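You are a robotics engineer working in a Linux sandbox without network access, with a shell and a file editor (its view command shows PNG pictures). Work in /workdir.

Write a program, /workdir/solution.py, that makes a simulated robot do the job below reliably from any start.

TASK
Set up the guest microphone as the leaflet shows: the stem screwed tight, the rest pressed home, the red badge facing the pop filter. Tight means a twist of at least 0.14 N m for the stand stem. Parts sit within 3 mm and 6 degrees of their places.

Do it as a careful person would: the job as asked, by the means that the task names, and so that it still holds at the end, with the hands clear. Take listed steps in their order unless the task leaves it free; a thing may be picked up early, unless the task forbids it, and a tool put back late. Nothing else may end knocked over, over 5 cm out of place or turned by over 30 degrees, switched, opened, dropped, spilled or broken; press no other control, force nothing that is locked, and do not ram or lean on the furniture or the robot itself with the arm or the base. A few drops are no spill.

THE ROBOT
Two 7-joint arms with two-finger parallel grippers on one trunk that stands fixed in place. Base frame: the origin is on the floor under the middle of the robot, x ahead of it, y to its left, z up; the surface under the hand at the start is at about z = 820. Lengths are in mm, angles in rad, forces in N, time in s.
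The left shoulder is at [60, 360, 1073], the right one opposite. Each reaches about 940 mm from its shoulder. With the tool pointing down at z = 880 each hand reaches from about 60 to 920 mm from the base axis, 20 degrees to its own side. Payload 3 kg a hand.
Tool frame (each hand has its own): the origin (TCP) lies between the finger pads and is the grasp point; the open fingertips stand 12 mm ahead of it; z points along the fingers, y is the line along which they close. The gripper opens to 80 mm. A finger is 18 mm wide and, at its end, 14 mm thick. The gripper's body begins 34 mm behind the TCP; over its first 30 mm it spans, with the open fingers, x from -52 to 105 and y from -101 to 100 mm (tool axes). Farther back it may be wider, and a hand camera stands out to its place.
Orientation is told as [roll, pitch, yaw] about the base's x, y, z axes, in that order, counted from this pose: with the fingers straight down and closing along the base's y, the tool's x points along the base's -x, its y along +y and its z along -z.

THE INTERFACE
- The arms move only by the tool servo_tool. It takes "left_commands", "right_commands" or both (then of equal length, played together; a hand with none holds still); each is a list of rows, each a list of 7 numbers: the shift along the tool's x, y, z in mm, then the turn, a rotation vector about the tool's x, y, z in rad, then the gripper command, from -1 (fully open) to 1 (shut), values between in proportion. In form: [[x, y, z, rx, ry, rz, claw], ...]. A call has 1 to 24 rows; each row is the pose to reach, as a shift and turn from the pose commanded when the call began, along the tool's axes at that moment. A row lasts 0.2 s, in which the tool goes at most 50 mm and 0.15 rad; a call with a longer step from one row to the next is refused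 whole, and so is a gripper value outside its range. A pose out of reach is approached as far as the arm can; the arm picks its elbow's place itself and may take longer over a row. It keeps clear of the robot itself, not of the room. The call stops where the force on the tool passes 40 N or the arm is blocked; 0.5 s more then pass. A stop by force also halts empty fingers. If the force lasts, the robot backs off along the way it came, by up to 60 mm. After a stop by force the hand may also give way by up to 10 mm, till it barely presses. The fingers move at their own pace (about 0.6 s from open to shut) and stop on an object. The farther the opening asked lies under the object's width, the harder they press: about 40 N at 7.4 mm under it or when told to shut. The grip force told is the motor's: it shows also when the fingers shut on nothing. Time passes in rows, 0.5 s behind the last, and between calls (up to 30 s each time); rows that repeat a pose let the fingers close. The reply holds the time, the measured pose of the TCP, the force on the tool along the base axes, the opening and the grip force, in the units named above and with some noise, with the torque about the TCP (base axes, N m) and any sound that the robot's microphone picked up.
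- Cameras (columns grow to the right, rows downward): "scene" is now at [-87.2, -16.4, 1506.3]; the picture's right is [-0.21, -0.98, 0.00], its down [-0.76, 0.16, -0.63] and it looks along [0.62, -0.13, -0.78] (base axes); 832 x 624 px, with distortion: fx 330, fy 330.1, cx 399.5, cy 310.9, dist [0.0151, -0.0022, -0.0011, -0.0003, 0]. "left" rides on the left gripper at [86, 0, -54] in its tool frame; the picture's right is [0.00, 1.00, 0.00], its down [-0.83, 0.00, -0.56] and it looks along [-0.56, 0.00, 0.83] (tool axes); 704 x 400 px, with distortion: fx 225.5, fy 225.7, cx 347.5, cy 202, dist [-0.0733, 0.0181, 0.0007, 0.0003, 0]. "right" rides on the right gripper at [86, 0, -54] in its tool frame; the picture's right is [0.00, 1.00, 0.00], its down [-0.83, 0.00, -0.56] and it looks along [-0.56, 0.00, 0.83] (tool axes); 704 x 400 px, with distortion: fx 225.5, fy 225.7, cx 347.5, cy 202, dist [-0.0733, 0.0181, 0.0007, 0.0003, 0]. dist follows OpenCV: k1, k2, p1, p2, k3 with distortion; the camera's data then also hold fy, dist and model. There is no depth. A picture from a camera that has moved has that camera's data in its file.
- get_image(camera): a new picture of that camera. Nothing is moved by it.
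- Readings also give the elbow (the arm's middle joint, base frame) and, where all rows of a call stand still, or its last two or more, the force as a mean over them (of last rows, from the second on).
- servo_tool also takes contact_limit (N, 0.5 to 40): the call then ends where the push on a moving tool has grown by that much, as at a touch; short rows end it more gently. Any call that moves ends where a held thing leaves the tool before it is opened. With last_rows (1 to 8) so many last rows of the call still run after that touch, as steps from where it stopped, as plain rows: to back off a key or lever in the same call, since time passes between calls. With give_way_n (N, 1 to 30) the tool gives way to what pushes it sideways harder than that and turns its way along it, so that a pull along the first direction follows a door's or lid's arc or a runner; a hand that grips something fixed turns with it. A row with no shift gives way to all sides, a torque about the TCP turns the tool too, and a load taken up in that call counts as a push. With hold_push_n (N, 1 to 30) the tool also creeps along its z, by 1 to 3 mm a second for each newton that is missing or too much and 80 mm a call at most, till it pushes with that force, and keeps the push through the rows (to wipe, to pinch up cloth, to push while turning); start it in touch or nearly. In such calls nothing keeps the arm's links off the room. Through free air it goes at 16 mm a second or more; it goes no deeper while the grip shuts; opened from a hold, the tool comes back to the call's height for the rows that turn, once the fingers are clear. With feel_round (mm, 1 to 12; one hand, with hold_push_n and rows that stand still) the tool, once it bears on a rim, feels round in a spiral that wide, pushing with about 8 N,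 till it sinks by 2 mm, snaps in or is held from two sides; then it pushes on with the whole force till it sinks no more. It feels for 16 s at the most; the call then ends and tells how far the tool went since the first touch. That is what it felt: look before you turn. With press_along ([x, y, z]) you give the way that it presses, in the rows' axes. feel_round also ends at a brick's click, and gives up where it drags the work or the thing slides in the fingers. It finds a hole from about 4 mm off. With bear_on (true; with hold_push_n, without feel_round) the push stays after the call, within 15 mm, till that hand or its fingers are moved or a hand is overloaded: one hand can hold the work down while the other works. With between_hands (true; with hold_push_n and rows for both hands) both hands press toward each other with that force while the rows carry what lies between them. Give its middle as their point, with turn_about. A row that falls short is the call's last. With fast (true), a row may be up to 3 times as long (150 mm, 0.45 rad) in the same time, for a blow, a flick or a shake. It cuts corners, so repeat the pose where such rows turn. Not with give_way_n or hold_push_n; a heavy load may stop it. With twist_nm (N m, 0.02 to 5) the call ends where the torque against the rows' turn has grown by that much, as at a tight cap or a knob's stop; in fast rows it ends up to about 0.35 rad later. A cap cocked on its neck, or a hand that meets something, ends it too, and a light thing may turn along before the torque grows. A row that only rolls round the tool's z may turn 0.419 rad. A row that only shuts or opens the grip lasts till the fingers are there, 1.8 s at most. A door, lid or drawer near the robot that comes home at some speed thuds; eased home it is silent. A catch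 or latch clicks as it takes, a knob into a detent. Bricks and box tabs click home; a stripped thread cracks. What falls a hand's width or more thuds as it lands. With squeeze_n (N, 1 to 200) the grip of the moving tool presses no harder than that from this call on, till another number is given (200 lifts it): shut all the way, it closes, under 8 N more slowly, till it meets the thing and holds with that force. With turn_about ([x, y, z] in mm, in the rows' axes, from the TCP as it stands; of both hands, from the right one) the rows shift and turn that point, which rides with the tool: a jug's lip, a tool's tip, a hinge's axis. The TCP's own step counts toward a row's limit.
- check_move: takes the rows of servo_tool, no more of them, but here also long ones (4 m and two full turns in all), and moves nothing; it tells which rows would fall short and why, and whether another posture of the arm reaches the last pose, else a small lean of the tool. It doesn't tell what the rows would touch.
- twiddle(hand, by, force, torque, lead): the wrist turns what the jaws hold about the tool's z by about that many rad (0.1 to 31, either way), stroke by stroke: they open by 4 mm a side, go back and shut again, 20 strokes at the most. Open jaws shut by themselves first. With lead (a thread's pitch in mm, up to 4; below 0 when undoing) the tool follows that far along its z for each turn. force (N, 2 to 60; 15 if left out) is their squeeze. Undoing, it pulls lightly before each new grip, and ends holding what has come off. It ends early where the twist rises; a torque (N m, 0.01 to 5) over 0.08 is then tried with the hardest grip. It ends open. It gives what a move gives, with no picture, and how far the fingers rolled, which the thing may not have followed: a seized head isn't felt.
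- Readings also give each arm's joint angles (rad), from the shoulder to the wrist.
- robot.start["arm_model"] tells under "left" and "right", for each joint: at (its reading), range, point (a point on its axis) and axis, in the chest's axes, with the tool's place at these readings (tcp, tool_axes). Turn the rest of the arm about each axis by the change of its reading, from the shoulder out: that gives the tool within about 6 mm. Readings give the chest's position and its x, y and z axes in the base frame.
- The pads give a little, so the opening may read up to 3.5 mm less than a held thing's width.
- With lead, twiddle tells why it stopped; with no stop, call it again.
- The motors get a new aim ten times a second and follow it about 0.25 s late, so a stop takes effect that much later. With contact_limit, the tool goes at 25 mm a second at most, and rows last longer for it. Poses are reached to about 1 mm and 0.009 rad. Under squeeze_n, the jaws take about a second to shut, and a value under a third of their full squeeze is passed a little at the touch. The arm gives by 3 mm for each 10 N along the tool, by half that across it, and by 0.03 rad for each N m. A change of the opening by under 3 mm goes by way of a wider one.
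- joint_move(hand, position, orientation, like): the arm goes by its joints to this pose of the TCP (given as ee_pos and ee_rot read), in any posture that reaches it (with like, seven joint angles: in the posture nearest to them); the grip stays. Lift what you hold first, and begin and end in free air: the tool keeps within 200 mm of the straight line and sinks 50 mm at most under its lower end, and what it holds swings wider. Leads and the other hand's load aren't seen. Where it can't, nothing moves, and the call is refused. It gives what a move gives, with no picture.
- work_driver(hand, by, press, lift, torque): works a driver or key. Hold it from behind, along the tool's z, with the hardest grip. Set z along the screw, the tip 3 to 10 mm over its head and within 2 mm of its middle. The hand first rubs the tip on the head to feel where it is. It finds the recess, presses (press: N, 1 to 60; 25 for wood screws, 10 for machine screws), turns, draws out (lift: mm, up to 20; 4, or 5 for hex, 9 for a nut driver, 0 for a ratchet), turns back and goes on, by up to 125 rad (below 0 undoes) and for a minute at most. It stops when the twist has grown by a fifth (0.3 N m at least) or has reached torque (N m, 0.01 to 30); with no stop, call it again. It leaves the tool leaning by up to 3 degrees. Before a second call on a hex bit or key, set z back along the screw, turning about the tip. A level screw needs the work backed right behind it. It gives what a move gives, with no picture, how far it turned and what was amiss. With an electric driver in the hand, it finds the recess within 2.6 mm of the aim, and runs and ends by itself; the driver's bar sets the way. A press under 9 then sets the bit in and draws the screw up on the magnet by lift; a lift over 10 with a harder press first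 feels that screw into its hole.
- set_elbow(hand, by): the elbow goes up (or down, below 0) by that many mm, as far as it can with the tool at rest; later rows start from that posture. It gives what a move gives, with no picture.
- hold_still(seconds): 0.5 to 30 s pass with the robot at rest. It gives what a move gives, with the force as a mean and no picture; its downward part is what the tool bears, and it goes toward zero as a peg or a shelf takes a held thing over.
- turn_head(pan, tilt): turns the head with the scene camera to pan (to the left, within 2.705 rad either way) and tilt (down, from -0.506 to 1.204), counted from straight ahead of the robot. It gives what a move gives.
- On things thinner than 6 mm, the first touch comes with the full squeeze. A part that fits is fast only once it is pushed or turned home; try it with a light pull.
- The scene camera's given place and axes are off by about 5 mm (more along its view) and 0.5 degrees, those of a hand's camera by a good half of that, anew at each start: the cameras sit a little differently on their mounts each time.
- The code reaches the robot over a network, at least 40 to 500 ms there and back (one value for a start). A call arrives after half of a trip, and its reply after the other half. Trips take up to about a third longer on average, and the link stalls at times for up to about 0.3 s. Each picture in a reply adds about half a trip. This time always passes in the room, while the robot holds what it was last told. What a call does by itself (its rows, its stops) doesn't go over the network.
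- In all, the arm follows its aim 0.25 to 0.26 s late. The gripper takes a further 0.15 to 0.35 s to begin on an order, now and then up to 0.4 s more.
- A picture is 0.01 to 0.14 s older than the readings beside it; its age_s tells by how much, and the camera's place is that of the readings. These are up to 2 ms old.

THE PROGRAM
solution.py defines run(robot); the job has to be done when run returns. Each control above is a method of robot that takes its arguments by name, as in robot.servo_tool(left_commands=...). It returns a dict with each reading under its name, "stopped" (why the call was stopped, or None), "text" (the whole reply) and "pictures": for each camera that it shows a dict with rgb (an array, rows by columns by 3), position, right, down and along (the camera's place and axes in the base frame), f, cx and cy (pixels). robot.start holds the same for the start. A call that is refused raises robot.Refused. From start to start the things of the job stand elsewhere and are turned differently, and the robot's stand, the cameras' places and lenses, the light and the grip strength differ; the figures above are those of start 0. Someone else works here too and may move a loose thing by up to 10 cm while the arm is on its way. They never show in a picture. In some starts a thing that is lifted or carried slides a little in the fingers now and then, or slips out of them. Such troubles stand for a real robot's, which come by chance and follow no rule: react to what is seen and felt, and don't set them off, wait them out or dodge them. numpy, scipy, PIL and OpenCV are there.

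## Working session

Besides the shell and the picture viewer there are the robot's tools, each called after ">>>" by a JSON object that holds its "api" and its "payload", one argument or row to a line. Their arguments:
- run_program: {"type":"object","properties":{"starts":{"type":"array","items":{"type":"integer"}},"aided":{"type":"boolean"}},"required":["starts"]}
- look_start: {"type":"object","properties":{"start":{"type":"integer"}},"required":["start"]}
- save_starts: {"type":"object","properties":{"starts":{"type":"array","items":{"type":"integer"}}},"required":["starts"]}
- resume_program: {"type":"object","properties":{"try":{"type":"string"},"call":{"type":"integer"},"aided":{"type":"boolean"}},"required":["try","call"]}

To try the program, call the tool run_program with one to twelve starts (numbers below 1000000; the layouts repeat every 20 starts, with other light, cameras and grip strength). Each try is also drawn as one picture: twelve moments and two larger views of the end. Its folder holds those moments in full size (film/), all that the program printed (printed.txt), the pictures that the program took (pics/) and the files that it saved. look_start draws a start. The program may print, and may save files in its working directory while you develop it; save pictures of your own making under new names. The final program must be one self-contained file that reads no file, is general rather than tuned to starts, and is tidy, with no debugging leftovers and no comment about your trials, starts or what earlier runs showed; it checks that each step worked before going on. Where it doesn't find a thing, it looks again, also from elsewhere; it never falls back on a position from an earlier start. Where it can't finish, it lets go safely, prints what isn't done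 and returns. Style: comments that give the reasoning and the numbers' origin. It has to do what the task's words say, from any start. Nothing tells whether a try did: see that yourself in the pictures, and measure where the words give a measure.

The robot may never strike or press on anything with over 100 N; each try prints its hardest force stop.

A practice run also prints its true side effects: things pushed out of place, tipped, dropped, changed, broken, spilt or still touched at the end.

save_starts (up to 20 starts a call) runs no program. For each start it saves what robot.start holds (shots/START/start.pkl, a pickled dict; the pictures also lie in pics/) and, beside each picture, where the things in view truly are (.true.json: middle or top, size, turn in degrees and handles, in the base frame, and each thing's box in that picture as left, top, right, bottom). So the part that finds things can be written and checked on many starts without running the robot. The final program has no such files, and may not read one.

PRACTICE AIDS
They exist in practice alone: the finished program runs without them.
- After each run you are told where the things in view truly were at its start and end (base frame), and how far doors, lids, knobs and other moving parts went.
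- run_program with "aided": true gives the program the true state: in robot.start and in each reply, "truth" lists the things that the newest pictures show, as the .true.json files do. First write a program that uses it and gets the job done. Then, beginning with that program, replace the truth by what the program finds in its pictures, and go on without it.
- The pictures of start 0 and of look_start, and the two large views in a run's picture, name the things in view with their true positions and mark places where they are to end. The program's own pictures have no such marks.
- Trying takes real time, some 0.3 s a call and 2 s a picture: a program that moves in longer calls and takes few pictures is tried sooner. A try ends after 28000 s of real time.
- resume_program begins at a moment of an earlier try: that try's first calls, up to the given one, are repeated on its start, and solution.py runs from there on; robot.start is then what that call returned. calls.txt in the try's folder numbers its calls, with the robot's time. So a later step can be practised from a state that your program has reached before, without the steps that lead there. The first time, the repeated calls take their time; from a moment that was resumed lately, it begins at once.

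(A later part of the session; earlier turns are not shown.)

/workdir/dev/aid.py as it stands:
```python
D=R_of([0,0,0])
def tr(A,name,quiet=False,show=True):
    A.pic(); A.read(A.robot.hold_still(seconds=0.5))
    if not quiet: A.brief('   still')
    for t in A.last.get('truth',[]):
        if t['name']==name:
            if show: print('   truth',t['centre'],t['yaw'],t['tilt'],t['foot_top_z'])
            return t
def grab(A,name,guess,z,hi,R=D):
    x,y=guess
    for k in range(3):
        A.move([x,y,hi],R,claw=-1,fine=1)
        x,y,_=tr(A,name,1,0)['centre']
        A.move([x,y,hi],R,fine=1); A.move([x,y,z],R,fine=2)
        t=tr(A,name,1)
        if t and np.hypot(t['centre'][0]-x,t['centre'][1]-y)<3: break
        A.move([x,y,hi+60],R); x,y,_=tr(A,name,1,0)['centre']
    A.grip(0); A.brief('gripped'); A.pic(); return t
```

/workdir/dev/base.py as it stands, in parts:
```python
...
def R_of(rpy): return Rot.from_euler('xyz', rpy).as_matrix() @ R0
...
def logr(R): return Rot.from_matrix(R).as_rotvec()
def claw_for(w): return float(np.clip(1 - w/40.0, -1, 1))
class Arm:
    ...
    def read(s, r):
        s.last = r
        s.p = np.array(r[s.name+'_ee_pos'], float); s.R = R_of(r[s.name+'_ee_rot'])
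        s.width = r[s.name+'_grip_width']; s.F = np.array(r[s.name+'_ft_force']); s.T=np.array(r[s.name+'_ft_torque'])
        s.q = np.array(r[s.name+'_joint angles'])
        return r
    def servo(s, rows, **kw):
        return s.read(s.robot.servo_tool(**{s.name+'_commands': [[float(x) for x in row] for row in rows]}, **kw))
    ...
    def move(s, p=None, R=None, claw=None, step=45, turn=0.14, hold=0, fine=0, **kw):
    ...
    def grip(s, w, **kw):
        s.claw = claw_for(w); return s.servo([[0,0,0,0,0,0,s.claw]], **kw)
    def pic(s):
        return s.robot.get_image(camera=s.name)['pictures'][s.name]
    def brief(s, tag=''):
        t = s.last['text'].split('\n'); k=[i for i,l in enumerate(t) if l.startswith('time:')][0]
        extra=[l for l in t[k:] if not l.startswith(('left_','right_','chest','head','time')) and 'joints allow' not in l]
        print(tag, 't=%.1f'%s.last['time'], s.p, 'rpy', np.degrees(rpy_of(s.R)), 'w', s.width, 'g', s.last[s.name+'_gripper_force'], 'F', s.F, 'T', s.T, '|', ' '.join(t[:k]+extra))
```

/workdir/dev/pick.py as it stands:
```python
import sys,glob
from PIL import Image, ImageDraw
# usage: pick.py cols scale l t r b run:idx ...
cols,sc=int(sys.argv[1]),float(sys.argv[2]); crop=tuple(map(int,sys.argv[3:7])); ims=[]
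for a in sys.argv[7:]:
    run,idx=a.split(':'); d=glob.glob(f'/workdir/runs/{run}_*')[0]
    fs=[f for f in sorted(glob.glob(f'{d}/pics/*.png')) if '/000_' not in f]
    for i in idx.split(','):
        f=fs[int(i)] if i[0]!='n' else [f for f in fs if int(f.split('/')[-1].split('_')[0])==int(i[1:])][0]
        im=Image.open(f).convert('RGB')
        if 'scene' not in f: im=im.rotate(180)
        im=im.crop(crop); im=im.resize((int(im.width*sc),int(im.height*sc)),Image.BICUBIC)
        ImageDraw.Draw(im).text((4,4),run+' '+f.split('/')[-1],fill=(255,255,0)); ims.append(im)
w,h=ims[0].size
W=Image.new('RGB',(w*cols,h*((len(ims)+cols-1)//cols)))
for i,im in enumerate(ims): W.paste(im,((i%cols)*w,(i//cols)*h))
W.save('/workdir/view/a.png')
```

>>> {"api": "resume_program", "payload": {
  "try": "013_start3",
  "call": 139,
  "aided": true
}}

```text
start 3: the program ran to its end; ended at 340 s after 21 calls; force stops 0; side effects: gm microphone is still touched; picture: runs/015_start3/film.png
truly, at the start (base frame, mm): guest microphone middle [410.0, -200.0, 884.0], turned 90.0 degrees; stand stem middle [455.0, 51.0, 855.0], turned -125.0 degrees; shock mount middle [555.0, 67.0, 845.0], turned -85.0 degrees; foam hood middle [540.0, -240.0, 851.0], turned 121.0 degrees; pop filter middle [459.0, 175.0, 827.0], turned -86.0 degrees; tumbler middle [700.0, 100.0, 1368.0], turned -90.0 degrees; leaflet middle [702.0, -42.0, 953.0], turned -90.0 degrees; succulent middle [710.0, -130.0, 1374.0], turned -90.0 degrees; microphone foot middle [470.0, -65.0, 845.0], turned -90.0 degrees; water jug middle [630.0, 330.0, 925.0], turned -90.0 degrees; teaspoon middle [420.0, 320.0, 827.0], turned -5.0 degrees; mug middle [430.0, 420.0, 867.0], turned 180.0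 degrees
truly, at the end (base frame, mm): guest microphone middle [470.0, -65.0, 1022.0], turned -91.0 degrees; stand stem middle [470.0, -65.0, 882.0], turned -117.0 degrees; shock mount middle [470.0, -65.0, 929.0], turned -88.0 degrees; foam hood middle [540.0, -240.0, 851.0], turned 121.0 degrees; pop filter middle [459.0, 175.0, 827.0], turned -86.0 degrees; microphone foot middle [470.0, -65.0, 845.0], turned -90.0 degrees; leaflet middle [702.0, -42.0, 953.0], turned -90.0 degrees; mug middle [430.0, 420.0, 867.0], turned 180.0 degrees; teaspoon middle [420.0, 320.0, 827.0], turned -5.0 degrees; water jug middle [630.0, 330.0, 925.0], turned -90.0 degrees; cards drawer middle [463.0, -36.0, 691.0], slid to 0.0 (shut 0.0, open 300.0); succulent middle [710.0, -130.0, 1374.0], turned -90.0 degrees; mug middle [730.0, 370.0, 1369.0], turned 140.0 degrees; kettle lid middle [661.0, 664.0, 1035.0], turned to -0.0 degrees (shut 0.0, open 82.0); mug middle [685.0, 555.0, 1369.0], turned -110.0 degrees; tumbler middle [700.0, 200.0, 1368.0], turned -90.0 degrees
truly, parts that move: cards drawer slides from 0 (shut) to 300 (open) mm: 0 at the start, 0 to 0 on the way, 0 at the end; kettle lid turns from 0 (shut) to 82 (open) degrees: -0 at the start, -0 to -0 on the way, -0 at the end; kettle switch turns from 0 (shut) to 14 (open) degrees: 0 at the start, 0 to 0 on the way, 0 at the end
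start t=299.8 [ 470.6  -65.1 1060.4] rpy [-0.29  0.   -0.17] w 35.8 g 41.9 F [-0.1 -0.5 -2.2] T [ 0.01  0.02 -0.01] | 
STOP right stopped in row 5 (right hand): the force on the tool changed by as much as was asked; the commanded pose now lies on the row's line, as far along as the tool got [ 470.5  -64.6 1051.7] [-0.3  0.3 -1.9]
touch t=301.6 [ 470.5  -64.6 1051.7] rpy [-0.29  0.   -0.17] w 35.8 g 41.8 F [-0.3  0.3 -1.9] T [ 0.   -0.02  0.  ] | stopped in row 5 (right hand): the force on the tool changed by as much as was asked; the commanded pose now lies on the row's line, as far along as the tool got
   truth [471.0, -65.0, 1016.0] -91.0 0 [952.0, 1081.0]
pull t=305.9 [ 470.6  -65.3 1058. ] rpy [-0.29  0.   -0.17] w 35.8 g 41.8 F [ 0.4  0.2 -2.3] T [-0.01  0.    0.04] | 
STOP right stopped in row 4 (right hand): the force on the tool changed by as much as was asked; the commanded pose now lies on the row's line, as far along as the tool got [ 470.4  -65.1 1051.7] [ 0.4 -0.2 -2.7]
touch t=307.6 [ 470.4  -65.1 1051.7] rpy [-0.29  0.   -0.17] w 35.8 g 42.3 F [ 0.4 -0.2 -2.7] T [0.02 0.04 0.  ] | stopped in row 4 (right hand): the force on the tool changed by as much as was asked; the commanded pose now lies on the row's line, as far along as the tool got
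push 15 t=311.6 [ 470.7  -64.5 1023.3] rpy [-0.17  0.   -0.29] w 35.8 g 42.1 F [-2.9 -1.4 13.4] T [-0.04  0.16 -0.03] | 
   truth [471.0, -65.0, 988.0] -91.0 0 [924.0, 1053.0]
push 25 t=317.4 [ 470.9  -64.6 1023.2] rpy [-0.11 -0.23 -0.17] w 35.8 g 41.7 F [-5.1 -1.9 23. ] T [-0.08  0.17 -0.01] | 
   truth [471.0, -65.0, 988.0] -91.0 1 [924.0, 1052.0]
push 30 t=323.2 [ 471.   -64.5 1023.1] rpy [-0.11 -0.4  -0.29] w 35.8 g 41.8 F [-4.  -3.1 28.3] T [-0.14  0.16  0.01] | 
   truth [471.0, -65.0, 988.0] -91.0 1 [924.0, 1052.0]
pull t=329.7 [ 470.2  -64.8 1027. ] rpy [-0.11 -0.11 -0.29] w 35.8 g 42.0 F [ 0.4  0.4 -2.8] T [0.   0.02 0.02] | 
pull t=331.6 [ 470.4  -64.9 1031.9] rpy [-0.11 -0.11 -0.29] w 35.8 g 42.1 F [ 0.2 -0.4 -1.6] T [-0.01 -0.01  0.  ] | 
pull t=336.2 [ 471.   -64.1 1051.7] rpy [-0.11 -0.23 -0.29] w 35.8 g 41.8 F [-1.1  0.2 -2.3] T [0.01 0.   0.02] | 
pull t=338.0 [ 470.1  -64.5 1057. ] rpy [-0.11 -0.11 -0.29] w 35.8 g 42.2 F [-0.6 -0.8 -2.7] T [-0.01  0.01 -0.02] | 
   still t=339.9 [ 470.2  -64.5 1056.8] rpy [-0.11 -0.23 -0.29] w 35.8 g 41.6 F [ 0.5  0.5 -1.6] T [-0.01  0.    0.02] | 
   truth [470.0, -65.0, 1022.0] -91.0 1 [957.0, 1086.0]
```

```bash
cd /workdir; cat > dev/e8.py <<'EOF'
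def run(robot):
    L, A = Arm(robot,'left'), Arm(robot,'right')
    A.read(robot.hold_still(seconds=0.5))
    def pull(tag):
        z=A.p[2]
        for k in range(3):
            r=A.servo([[0,0,-z,0,0,0,1] for z in np.arange(1,8)],contact_limit=40 if k==0 else 8)
            if A.p[2]>z+2: break
        A.brief(tag)
    def push(f,n=10):
        A.servo([[0,0,0,0,0,0,1]]*n,hold_push_n=f); A.brief('push %d'%f)
    A.move([469.6,-65,1058],D,fine=2); push(10,20)
    for k in range(4):
        A.servo([[0,0,0,0,0,-0.06*i,1] for i in range(1,17)],hold_push_n=12); A.brief('turn')
    pull('pull'); push(10)
    for k in range(5):
        A.servo([[0,0,0,0,0,0.06*i,1] for i in range(1,17)],hold_push_n=12); A.brief('turn')
    pull('pull'); A.move([470,-65,A.p[2]],D,fine=1); push(10)
    A.grip(80); A.move([470,-65,1085],D); tr(A,'guest microphone',1); A.grip(0)
    A.move([470,-65,1060],step=3,contact_limit=3); A.brief('touch')
    push(15); push(30,15)
    A.servo([[0,0,z,0,0,0,1] for z in (1,2,3,3,3)]); A.brief('more'); tr(A,'guest microphone',1)
    A.move([470,-65,1100]); A.grip(80); A.move([470,-65,1024],D,fine=1); A.grip(0); pull('pull'); tr(A,'guest microphone',1)
EOF
cat dev/base.py dev/aid.py dev/e8.py > solution.py
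```

```text
(no output)
```

>>> {"api": "resume_program", "payload": {
  "try": "013_start3",
  "call": 139,
  "aided": true
}}

```text
start 3: the program crashed; ended at 384 s after 34 calls; force stops 0; side effects: none; picture: runs/016_start3/film.png
truly, at the start (base frame, mm): guest microphone middle [410.0, -200.0, 884.0], turned 90.0 degrees; stand stem middle [455.0, 51.0, 855.0], turned -125.0 degrees; shock mount middle [555.0, 67.0, 845.0], turned -85.0 degrees; foam hood middle [540.0, -240.0, 851.0], turned 121.0 degrees; pop filter middle [459.0, 175.0, 827.0], turned -86.0 degrees; tumbler middle [700.0, 100.0, 1368.0], turned -90.0 degrees; leaflet middle [702.0, -42.0, 953.0], turned -90.0 degrees; succulent middle [710.0, -130.0, 1374.0], turned -90.0 degrees; microphone foot middle [470.0, -65.0, 845.0], turned -90.0 degrees; water jug middle [630.0, 330.0, 925.0], turned -90.0 degrees; teaspoon middle [420.0, 320.0, 827.0], turned -5.0 degrees; mug middle [430.0, 420.0, 867.0], turned 180.0 degrees
truly, at the end (base frame, mm): guest microphone middle [471.0, -65.0, 988.0], turned -90.0 degrees; stand stem middle [470.0, -65.0, 882.0], turned -117.0 degrees; shock mount middle [470.0, -65.0, 929.0], turned -87.0 degrees; foam hood middle [540.0, -240.0, 851.0], turned 121.0 degrees; pop filter middle [459.0, 175.0, 827.0], turned -86.0 degrees; microphone foot middle [470.0, -65.0, 845.0], turned -90.0 degrees; leaflet middle [702.0, -42.0, 953.0], turned -90.0 degrees; mug middle [430.0, 420.0, 867.0], turned 180.0 degrees; teaspoon middle [420.0, 320.0, 827.0], turned -5.0 degrees; water jug middle [630.0, 330.0, 925.0], turned -90.0 degrees; succulent middle [710.0, -130.0, 1374.0], turned -90.0 degrees; cards drawer middle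 [463.0, -36.0, 691.0], slid to 0.0 (shut 0.0, open 300.0); tumbler middle [700.0, 100.0, 1368.0], turned -90.0 degrees; mug middle [730.0, 370.0, 1369.0], turned 140.0 degrees; kettle lid middle [661.0, 664.0, 1035.0], turned to -0.0 degrees (shut 0.0, open 82.0); mug middle [685.0, 555.0, 1369.0], turned -110.0 degrees
truly, parts that move: cards drawer slides from 0 (shut) to 300 (open) mm: 0 at the start, 0 to 0 on the way, 0 at the end; kettle lid turns from 0 (shut) to 82 (open) degrees: -0 at the start, -0 to -0 on the way, -0 at the end; kettle switch turns from 0 (shut) to 14 (open) degrees: 0 at the start, 0 to 0 on the way, 0 at the end
11  0.06  0.34] w 35.8 g 41.7 F [-2.6 -1.8  7.5] T [-0.11  0.11 -0.03] | 
   truth [471.0, -65.0, 988.0] -90.0 0 [924.0, 1052.0]
STOP right stopped in row 7 (right hand): the force on the tool changed by as much as was asked; the commanded pose now lies on the row's line, as far along as the tool got [ 470.   -65.3 1064.7] [ 0.7 -0.1 -0.2]
touch t=372.7 [ 470.   -65.3 1064.7] rpy [ 0.11 -0.29  0.11] w 0.2 g 32.3 F [ 0.7 -0.1 -0.2] T [-0.01 -0.05  0.03] | stopped in row 7 (right hand): the force on the tool changed by as much as was asked; the commanded pose now lies on the row's line, as far along as the tool got
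push 15 t=375.6 [ 470.5  -64.9 1064.7] rpy [ 0.11 -0.4   0.11] w 0.2 g 33.1 F [-1.6 -1.9 15.9] T [-0.08  0.17 -0.03] | 
push 30 t=379.4 [ 470.9  -64.9 1064.7] rpy [ 0.11 -0.52  0.11] w 0.2 g 32.2 F [-3.5 -4.2 29.1] T [-0.13  0.29  0.  ] | 
more t=381.2 [ 471.   -65.1 1064.7] rpy [ 0.17 -0.57  0.11] w 0.2 g 32.7 F [-4.  -3.  33.8] T [-0.22  0.28  0.  ] | 
   truth [471.0, -65.0, 988.0] -90.0 0 [924.0, 1052.0]
Traceback (most recent call last):
  File "solution.py", line 93, in run
    A.move([470,-65,1100]); A.grip(80); A.move([470,-65,1024],D,fine=1); A.grip(0); pull('pull'); tr(A,'guest microphone',1)
    ~~~~~~^^^^^^^^^^^^^^^^
  File "solution.py", line 40, in move
    if np.linalg.norm(s.p-p) > 10 and not kw: raise RuntimeError('short '+r['text'])
                                              ^^^^^^^^^^^^^^^^^^^^^^^^^^^^^^^^^^^^^^
RuntimeError: short time: 384.3
left_ee_pos: [400.5, 381.0, 1150.1]
left_ee_rot: [0.0, 0.0, 0.0]
left_ft_force: [1.3, -0.2, 0.1]
left_ft_torque: [-0.01, 0.03, -0.03]
left_grip_width: 80.0
left_gripper_force: 0.2
left_joint angles: [0.136, -0.707, -0.155, 2.506, -0.105, 1.337, 0.04]
left_elbow: [-79.9, 392.2, 1362.8]
right_ee_pos: [469.9, -65.1, 1081.5]
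right_ee_rot: [0.002, -0.005, 0.002]
right_ft_force: [1.0, -0.1, 0.3]
right_ft_torque: [0.02, 0.03, 0.02]
right_grip_width: 0.2
right_gripper_force: 32.4
right_joint angles: [0.424, -0.14, 0.194, 2.203, 0.028, 1.072, 0.6]
right_elbow: [83.7, -331.4, 1398.3]
right joints allow a turn about the tool's z of: [1.396, -4.189]
chest position: [0.3, -0.0, 1073.0]
chest axes: [[1.0, 0.0, -0.0002], [0.0, 1.0, 0.0], [0.0002, 0.0, 1.0]]
head pan, tilt: [-0.017, 0.88]
```

```bash
cd /workdir; head -17 runs/016_start3/printed.txt | cut -c1-190; python3 - <<'EOF'
from PIL import Image
import numpy as np
ims=[]
for f,c in (('runs/005_start3/pics/021_right.png',(300,130,420,250)),('runs/012_start3/pics/102_right.png',(270,30,430,190)),('runs/013_start3/pics/246_scene.png',(380,150,500,270))):
    im=Image.open(f); im=im.rotate(180) if 'scene' not in f else im
    a=np.asarray(im.crop(c).resize((480,480),Image.BICUBIC)).astype(float)/255
    ims.append((a**(0.5 if 'scene' not in f else 1)*255).astype('uint8'))
Image.fromarray(np.hstack(ims)).save('view/a.png')
EOF
```

```text
push 10 t=308.0 [ 470.4  -64.7 1023.3] rpy [-0.17 -0.    0.29] w 35.8 g 42.0 F [-0.9  0.   8.1] T [-0.03  0.06  0.  ] | 
turn t=312.1 [ 470.4  -64.9 1023.3] rpy [-0.11 -0.17 55.  ] w 35.8 g 42.1 F [-2.4  0.   9.7] T [ 0.06  0.2  -0.08] | 
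turn t=316.1 [ 470.2  -64.4 1023.3] rpy [ -0.17   0.   110.01] w 35.8 g 41.6 F [-0.9  0.   9.8] T [ 0.13  0.07 -0.08] | 
turn t=320.1 [ 470.1  -64.2 1023.3] rpy [  0.     0.17 165.01] w 35.8 g 41.9 F [-0.5  0.9  8.9] T [ 0.14  0.19 -0.07] | 
turn t=324.3 [ 470.1  -64.2 1023.3] rpy [   0.17    0.23 -139.8 ] w 35.8 g 41.7 F [-0.8  1.5  9.6] T [ 0.13  0.11 -0.01] | 
pull t=328.8 [ 469.8  -65.1 1031.6] rpy [   0.29    0.   -139.8 ] w 35.8 g 41.9 F [ 0.5 -0.3 -2.2] T [ 0.02 -0.01  0.02] | 
push 10 t=331.7 [ 470.2  -65.  1023.2] rpy [   0.29   -0.11 -139.8 ] w 35.8 g 42.3 F [-1.8 -1.   7.8] T [-0.07  0.17 -0.05] | 
turn t=335.8 [ 469.9  -64.8 1023.2] rpy [  0.06   0.29 165.41] w 35.8 g 41.8 F [ 0.5 -0.9  9.4] T [-0.03  0.1   0.06] | 
turn t=339.9 [ 470.   -64.9 1023.2] rpy [ -0.17   0.4  110.41] w 35.8 g 41.8 F [-0.2 -2.7  9.8] T [-0.23  0.1   0.04] | 
turn t=343.9 [ 469.9  -64.5 1023.2] rpy [ 0.    0.11 55.23] w 35.8 g 41.9 F [-1.7 -0.3  9.9] T [-0.01  0.11  0.08] | 
turn t=347.9 [ 469.9  -64.1 1023.4] rpy [-0.11 -0.23  0.11] w 35.8 g 41.7 F [-1.2  0.4  9.1] T [0.04 0.07 0.01] | 
turn t=352.0 [ 470.4  -64.3 1023.4] rpy [  0.    -0.23 -54.6 ] w 35.8 g 42.4 F [-1.4 -0.9  8.8] T [-0.02  0.18  0.01] | 
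pull t=356.5 [ 469.8  -65.2 1031.7] rpy [ -0.    -0.29 -54.72] w 35.8 g 42.4 F [ 0.3  1.3 -1.4] T [ 0.01 -0.01  0.01] | 
push 10 t=362.7 [ 470.8  -64.9 1023.4] rpy [-0.11  0.06  0.34] w 35.8 g 41.7 F [-2.6 -1.8  7.5] T [-0.11  0.11 -0.03] | 
   truth [471.0, -65.0, 988.0] -90.0 0 [924.0, 1052.0]
STOP right stopped in row 7 (right hand): the force on the tool changed by as much as was asked; the commanded pose now lies on the row's line, as far along as the tool got [ 470.   -65.3 10
touch t=372.7 [ 470.   -65.3 1064.7] rpy [ 0.11 -0.29  0.11] w 0.2 g 32.3 F [ 0.7 -0.1 -0.2] T [-0.01 -0.05  0.03] | stopped in row 7 (right hand): the force on the tool changed by as much a
```

View /workdir/view/a.png

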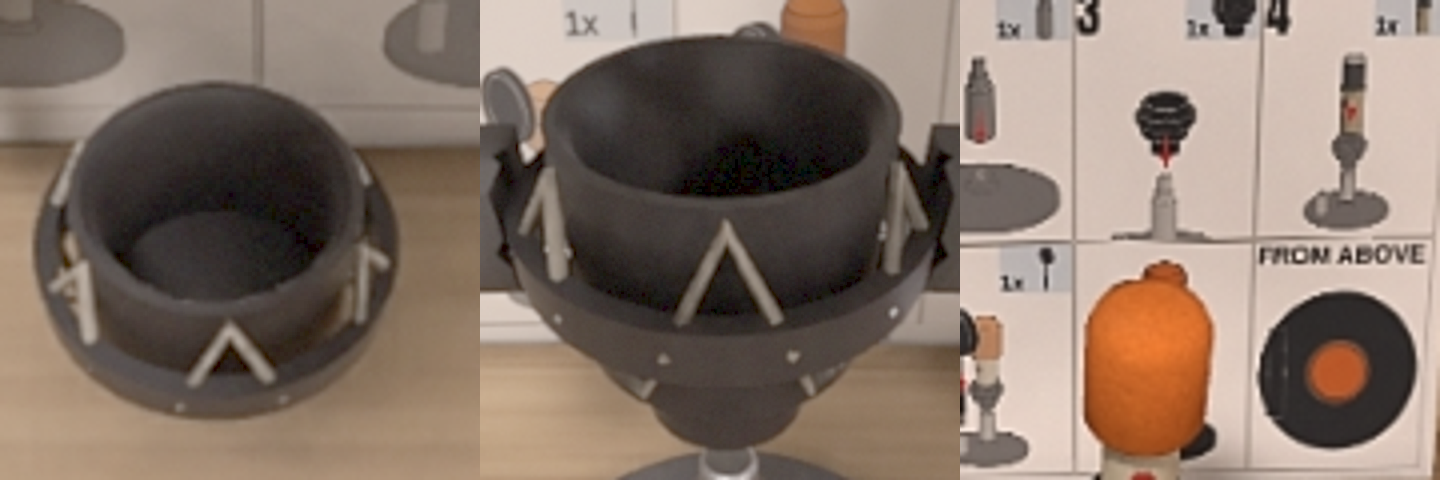

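```bash
cd /workdir; cat > dev/e9.py <<'EOF'
def run(robot):
    L, A = Arm(robot,'left'), Arm(robot,'right')
    L.read(robot.hold_still(seconds=0.5)); A.read(L.last)
    a=np.radians(4); d=np.array([np.cos(a),np.sin(a)]); g=np.array([459,175])+d*(48-104)
    R=R_of([0,0,np.pi+a])
    L.move([*g,1000],R,fine=1); t=tr(L,'pop filter',1)
    L.move([*g,900],R,claw=claw_for(45),fine=1); tr(L,'pop filter',1)
    L.move([*g,834],R,fine=2); tr(L,'pop filter',1)
    L.grip(0); L.brief('gripped'); L.pic()
    L.move([*g,990],R); L.brief('lifted'); L.pic()
    U=np.array([[0,0,1],[0,-1,0],[1,0,0.]])
    def chk(way):
        rows=[[float(v) for v in (*(L.R.T@(np.array(p)-L.p)),*logr(L.R.T@Rw),1)] for p,Rw in way]
        return robot.check_move(left_commands=rows)['text']
    for fx,fy in ((420,-65),(420,-165),(470,-165),(570,-115),(720,-65),(720,-165),(780,-65)):
        print(fx,fy,chk([((fx-67,175,990),R),((fx-120,fy+170,990),U),((fx-120,fy,990),U),((fx-61,fy,930),U),((fx-61,fy,895),U),((fx-130,fy,895),U),((fx-130,fy+170,1000),U)]))
    L.move([350,105,990],U); print(L.q); tr(L,'pop filter')
    L.move([350,-65,990],U); print(L.q)
    L.move([409,-65,940],U,fine=1); print(L.q); tr(L,'pop filter'); A.pic(); robot.get_image(camera='scene')
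EOF
cat dev/base.py dev/aid.py dev/e9.py > solution.py
```

```text
(no output)
```

>>> {"api": "resume_program", "payload": {
  "try": "013_start3",
  "call": 215,
  "aided": true
}}

```text
start 3: the program ran to its end; ended at 450 s after 36 calls; force stops 0; side effects: gm filter is still touched; picture: runs/017_start3/film.png
truly, at the start (base frame, mm): guest microphone middle [410.0, -200.0, 884.0], turned 90.0 degrees; stand stem middle [455.0, 51.0, 855.0], turned -125.0 degrees; shock mount middle [555.0, 67.0, 845.0], turned -85.0 degrees; foam hood middle [540.0, -240.0, 851.0], turned 121.0 degrees; pop filter middle [459.0, 175.0, 827.0], turned -86.0 degrees; tumbler middle [700.0, 100.0, 1368.0], turned -90.0 degrees; leaflet middle [702.0, -42.0, 953.0], turned -90.0 degrees; succulent middle [710.0, -130.0, 1374.0], turned -90.0 degrees; microphone foot middle [470.0, -65.0, 845.0], turned -90.0 degrees; water jug middle [630.0, 330.0, 925.0], turned -90.0 degrees; teaspoon middle [420.0, 320.0, 827.0], turned -5.0 degrees; mug middle [430.0, 420.0, 867.0], turned 180.0 degrees
truly, at the end (base frame, mm): guest microphone middle [469.0, -65.0, 988.0], turned -91.0 degrees; stand stem middle [470.0, -65.0, 882.0], turned -117.0 degrees; shock mount middle [470.0, -65.0, 929.0], turned -88.0 degrees; foam hood middle [469.0, -65.0, 1034.0], turned 120.0 degrees; pop filter middle [416.0, -67.0, 996.0], turned -90.0 degrees; microphone foot middle [470.0, -65.0, 845.0], turned -90.0 degrees; cards drawer middle [463.0, -36.0, 691.0], slid to 0.0 (shut 0.0, open 300.0); spray bottle trigger middle [222.0, -545.0, 1045.0], turned to -0.0 degrees (shut 0.0, open 20.0); leaflet middle [702.0, -42.0, 953.0], turned -90.0 degrees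; mug middle [315.0, -560.0, 867.0], turned 110.0 degrees; spray bottle middle [185.0, -545.0, 955.0], turned 180.0 degrees; script sheet middle [455.0, -620.0, 820.0], its own corners [[369.0, -715.0, 820.0], [515.0, -733.0, 821.0], [541.0, -525.0, 820.0], [394.0, -507.0, 820.0]], 100% lying open; on air switch middle [808.0, -415.0, 1120.0], turned to -0.0 degrees (shut 0.0, open 24.0); teaspoon middle [420.0, 320.0, 827.0], turned -5.0 degrees; cleaning drawer middle [463.0, -36.0, 536.0], slid to 0.0 (shut 0.0, open 300.0); coaster middle [305.0, -675.0, 823.0], turned -73.0 degrees
truly, parts that move: cards drawer slides from 0 (shut) to 300 (open) mm: 0 at the start, 0 to 0 on the way, 0 at the end; kettle lid turns from 0 (shut) to 82 (open) degrees: -0 at the start, -0 to -0 on the way, -0 at the end; kettle switch turns from 0 (shut) to 14 (open) degrees: 0 at the start, 0 to 0 on the way, 0 at the end; cleaning drawer slides from 0 (shut) to 300 (open) mm: 0 at the start, 0 to 0 on the way, 0 at the end; spray bottle trigger turns from 0 (shut) to 20 (open) degrees: -0 at the start, -0 to -0 on the way, -0 at the end; stationery drawer slides from 0 (shut) to 300 (open) mm: 0 at the start, 0 to 0 on the way, 0 at the end; on air switch turns from 0 (shut) to 24 (open) degrees: -0 at the start, -0 to -0 on the way, -0 at the end
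   truth [459.0, 175.0, 827.0] -86.0 90 [820.0, 834.0]
   truth [459.0, 175.0, 827.0] -86.0 90 [820.0, 834.0]
   truth [459.0, 175.0, 827.0] -86.0 90 [820.0, 834.0]
gripped t=432.5 [402.7 170.8 834.2] rpy [   0.      0.06 -176.01] w 12.7 g 41.8 F [-0.3 -1.1 -0.7] T [-0.01 -0.01  0.03] | 
lifted t=434.7 [403.1 170.8 990. ] rpy [   0.17   -0.23 -176.01] w 12.7 g 42.4 F [-0.1  0.5 -0.1] T [-0.01  0.04 -0.02] | 
420 -65 left hand would fall short: row 2, 7 (row 2: joint 4 at its end (1 is at the shoulder); short by 31.0 mm and 0.576 rad; another posture of the arm reaches the last pose)
420 -165 every row is in reach
470 -165 every row is in reach
570 -115 every row is in reach
720 -65 every row is in reach
720 -165 every row is in reach
780 -65 every row is in reach
[ 0.69 -0.21  0.54  2.95 -1.86  1.35 -0.33]
   still t=443.0 [349.5 104.7 989. ] rpy [-79.13  89.9  100.9 ] w 12.7 g 42.3 F [-0.8 -1.   0.2] T [ 0.01 -0.01  0.01] | 
   truth [357.0, 105.0, 1046.0] -90.0 0 [942.0, 1150.0]
[ 0.76  0.23  0.61  2.47 -1.82  1.58 -0.5 ]
[ 0.72  0.41  0.51  2.38 -1.99  1.59 -0.44]
   still t=448.7 [408.7 -66.6 939.6] rpy [-78.67  89.9  101.3 ] w 12.7 g 41.9 F [ 0.6  0.3 -0.9] T [-0.03  0.    0.  ] | 
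   truth [416.0, -67.0, 996.0] -90.0 0 [892.0, 1101.0]
```

```bash
cd /workdir; tail -4 runs/017_start3/calls.txt; python3 dev/pick.py 3 1.25 150 0 570 400 017:0,1,2,3,6,7; python3 -c "
from PIL import Image
import glob
a=Image.open('view/a.png'); W=Image.new('RGB',(a.width,a.height+420)); W.paste(a,(0,0))
f=sorted(glob.glob('runs/017_start3/pics/*scene.png'))[-1]
W.paste(Image.open(f).crop((100,130,700,550)),(0,a.height))
W.paste(Image.open(sorted(glob.glob('runs/017_start3/film/*'))[-3]).resize((560,420)),(620,a.height)); W.save('view/a.png')"
```

```text
248 447.2 s get_image
249 448.7 s hold_still
250 449.1 s get_image
251 449.6 s get_image
```

View /workdir/view/a.png

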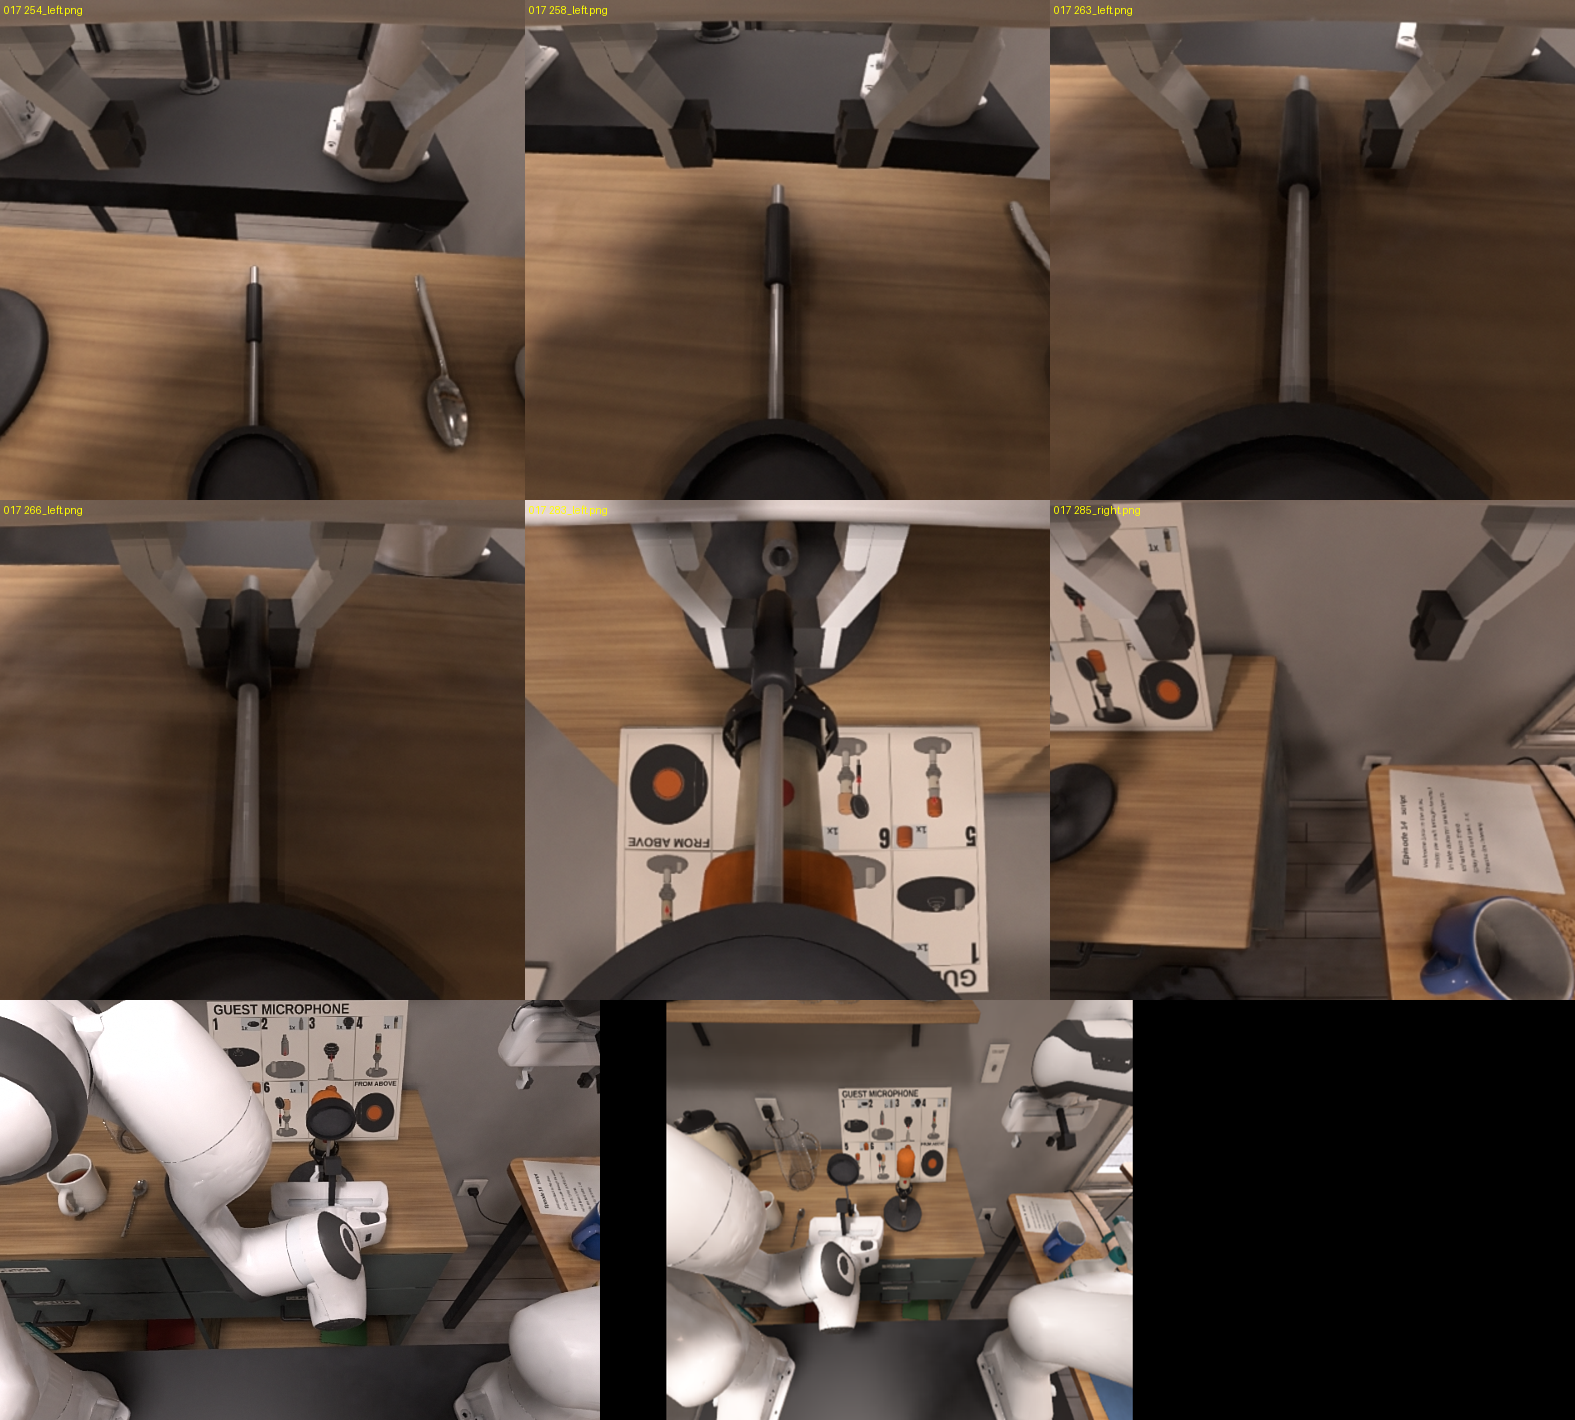

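```bash
cd /workdir; cat > dev/e10.py <<'EOF'
def run(robot):
    L, A = Arm(robot,'left'), Arm(robot,'right')
    L.read(robot.hold_still(seconds=0.5)); A.read(L.last)
    U=np.array([[0,0,1],[0,-1,0],[1,0,0.]])
    L.move([406.8,-65,924],U,fine=3); tr(L,'pop filter')
    L.move([406.8,-65,890],U,step=2,contact_limit=3); L.brief('touch'); tr(L,'pop filter',1)
    for f in (5,10,15,20):
        L.servo([[0,0,0,0,0,0,1]]*10,hold_push_n=f,press_along=[-1,0,0]); L.brief('push %d'%f); tr(L,'pop filter',1)
    L.servo([[z,0,0,0,0,0,1] for z in np.arange(1,16)],contact_limit=25); L.brief('pull'); tr(L,'pop filter')
    L.grip(50); L.move([350,-65,L.p[2]+5],U); tr(L,'pop filter')
    L.move([350,20,990],U); L.move([400,175,1050],R_of([0,0,np.pi])); print(L.q)
    L.move([400,380,1150],D); robot.get_image(camera='scene')
    A.move([470,-200,1130],R_of([0,0,np.pi/2])); A.pic()
    A.move([470,-65,1130],R_of([0,0,0])); A.pic()
    A.move([450,-65,1130],R_of([0,0,np.pi/2])); A.pic()
    A.move([420,-400,1130],D)
EOF
cat dev/base.py dev/aid.py dev/e10.py > solution.py
```

```text
(no output)
```

>>> {"api": "resume_program", "payload": {
  "try": "017_start3",
  "call": 249,
  "aided": true
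}}

```text
start 3: the program ran to its end; ended at 518 s after 41 calls; force stops 0; side effects: none; picture: runs/018_start3/film.png
truly, at the start (base frame, mm): guest microphone middle [410.0, -200.0, 884.0], turned 90.0 degrees; stand stem middle [455.0, 51.0, 855.0], turned -125.0 degrees; shock mount middle [555.0, 67.0, 845.0], turned -85.0 degrees; foam hood middle [540.0, -240.0, 851.0], turned 121.0 degrees; pop filter middle [459.0, 175.0, 827.0], turned -86.0 degrees; tumbler middle [700.0, 100.0, 1368.0], turned -90.0 degrees; leaflet middle [702.0, -42.0, 953.0], turned -90.0 degrees; succulent middle [710.0, -130.0, 1374.0], turned -90.0 degrees; microphone foot middle [470.0, -65.0, 845.0], turned -90.0 degrees; water jug middle [630.0, 330.0, 925.0], turned -90.0 degrees; teaspoon middle [420.0, 320.0, 827.0], turned -5.0 degrees; mug middle [430.0, 420.0, 867.0], turned 180.0 degrees
truly, at the end (base frame, mm): guest microphone middle [470.0, -66.0, 988.0], turned -91.0 degrees; stand stem middle [470.0, -65.0, 882.0], turned -117.0 degrees; shock mount middle [470.0, -65.0, 929.0], turned -88.0 degrees; foam hood middle [470.0, -66.0, 1034.0], turned 121.0 degrees; pop filter middle [414.0, -66.0, 955.0], turned -90.0 degrees; spray bottle trigger middle [222.0, -545.0, 1045.0], turned to -0.0 degrees (shut 0.0, open 20.0); mug middle [430.0, 420.0, 867.0], turned 180.0 degrees; teaspoon middle [420.0, 320.0, 827.0], turned -5.0 degrees; mug middle [315.0, -560.0, 867.0], turned 110.0 degrees; water jug middle [630.0, 330.0, 925.0], turned -90.0 degrees; spray bottle middle [185.0, -545.0, 955.0], turned 180.0 degrees; script sheet middle [455.0, -620.0, 820.0], its own corners [[369.0, -715.0, 820.0], [515.0, -733.0, 821.0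], [541.0, -525.0, 820.0], [394.0, -507.0, 820.0]], 100% lying open; on air switch middle [808.0, -415.0, 1120.0], turned to -0.0 degrees (shut 0.0, open 24.0); mug middle [730.0, 370.0, 1369.0], turned 140.0 degrees; tumbler middle [700.0, 200.0, 1368.0], turned -90.0 degrees; kettle switch middle [564.0, 612.0, 858.0], turned to 0.0 degrees (shut 0.0, open 14.0)
truly, parts that move: spray bottle trigger turns from 0 (shut) to 20 (open) degrees: -0 at the start, -0 to -0 on the way, -0 at the end; kettle lid turns from 0 (shut) to 82 (open) degrees: -0 at the start, -0 to -0 on the way, -0 at the end; cards drawer slides from 0 (shut) to 300 (open) mm: 0 at the start, 0 to 0 on the way, 0 at the end; stationery drawer slides from 0 (shut) to 300 (open) mm: 0 at the start, 0 to 0 on the way, 0 at the end; cleaning drawer slides from 0 (shut) to 300 (open) mm: 0 at the start, 0 to 0 on the way, 0 at the end; kettle switch turns from 0 (shut) to 14 (open) degrees: 0 at the start, 0 to 0 on the way, 0 at the end; on air switch turns from 0 (shut) to 24 (open) degrees: -0 at the start, -0 to -0 on the way, -0 at the end
   still t=456.1 [406.9 -64.8 923.4] rpy [ 83.02  89.55 -97.  ] w 12.6 g 41.8 F [-0.3  0.5 -0.1] T [-0.01  0.03  0.03] | 
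   truth [414.0, -65.0, 980.0] -90.0 0 [876.0, 1085.0]
STOP left stopped in row 5 (left hand): the force on the tool changed by as much as was asked; the commanded pose now lies on the row's line, as far along as the tool got [407.1 -65.5 916.1] [0.2 0.9 0.4]
touch t=458.1 [407.1 -65.5 916.1] rpy [ 81.82  89.67 -98.32] w 12.6 g 42.0 F [0.2 0.9 0.4] T [ 0.   -0.03  0.03] | stopped in row 5 (left hand): the force on the tool changed by as much as was asked; the commanded pose now lies on the row's line, as far along as the tool got
   truth [414.0, -65.0, 973.0] -90.0 0 [869.0, 1077.0]
push 5 t=463.0 [406.9 -65.6 910.7] rpy [151.09  89.9  -28.76] w 12.6 g 42.5 F [-1.   3.   1.1] T [0.09 0.   0.03] | 
   truth [414.0, -65.0, 967.0] -90.0 0 [863.0, 1071.0]
push 10 t=467.8 [407.  -65.  897.2] rpy [159.4   89.73 -20.51] w 12.6 g 42.2 F [-1.3  5.7 10.8] T [ 0.12  0.07 -0.01] | heard: snap
   truth [414.0, -65.0, 954.0] -90.0 0 [850.0, 1058.0]
push 15 t=472.6 [407.  -65.1 897.2] rpy [152.58  89.73 -27.1 ] w 12.6 g 42.2 F [-1.5  7.8 12.6] T [0.09 0.08 0.08] | 
   truth [414.0, -65.0, 954.0] -90.0 0 [850.0, 1058.0]
push 20 t=477.3 [407.  -65.2 897.2] rpy [154.47  89.5  -25.21] w 12.6 g 42.1 F [-3.1  8.1 21.8] T [0.18 0.11 0.11] | 
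   truth [414.0, -65.0, 954.0] -90.0 0 [850.0, 1058.0]
pull t=483.2 [406.6 -65.9 905.4] rpy [107.09  89.67 -72.88] w 12.6 g 42.2 F [-0.1  0.  -0.7] T [-0.02 -0.01 -0.01] | heard: pop
   still t=485.1 [406.6 -65.9 905.4] rpy [110.58  89.67 -69.39] w 12.6 g 42.2 F [-0.2  0.4  0. ] T [0.   0.01 0.02] | 
   truth [414.0, -66.0, 962.0] -90.0 0 [858.0, 1066.0]
   still t=489.7 [350.2 -64.9 910.6] rpy [-101.3    89.78   78.72] w 49.8 g 0.0 F [-1.1 -0.3  1. ] T [0.   0.01 0.01] | 
   truth [414.0, -66.0, 955.0] -90.0 0 [851.0, 1059.0]
[ 1.   -0.53 -0.48  2.59 -0.27  1.04 -2.43]
```

```bash
cd /workdir; python3 dev/pick.py 3 1.2 150 0 570 400 018:0,7,-3,-2,-1; python3 -c "
from PIL import Image
import glob
a=Image.open('view/a.png')
f=sorted(glob.glob('runs/018_start3/pics/*scene.png'))[-1]
a.paste(Image.open(f).crop((340,160,508,320)).resize((504,480),Image.BICUBIC),(1008,480)); a.save('view/a.png')"
```

```text
(no output)
```

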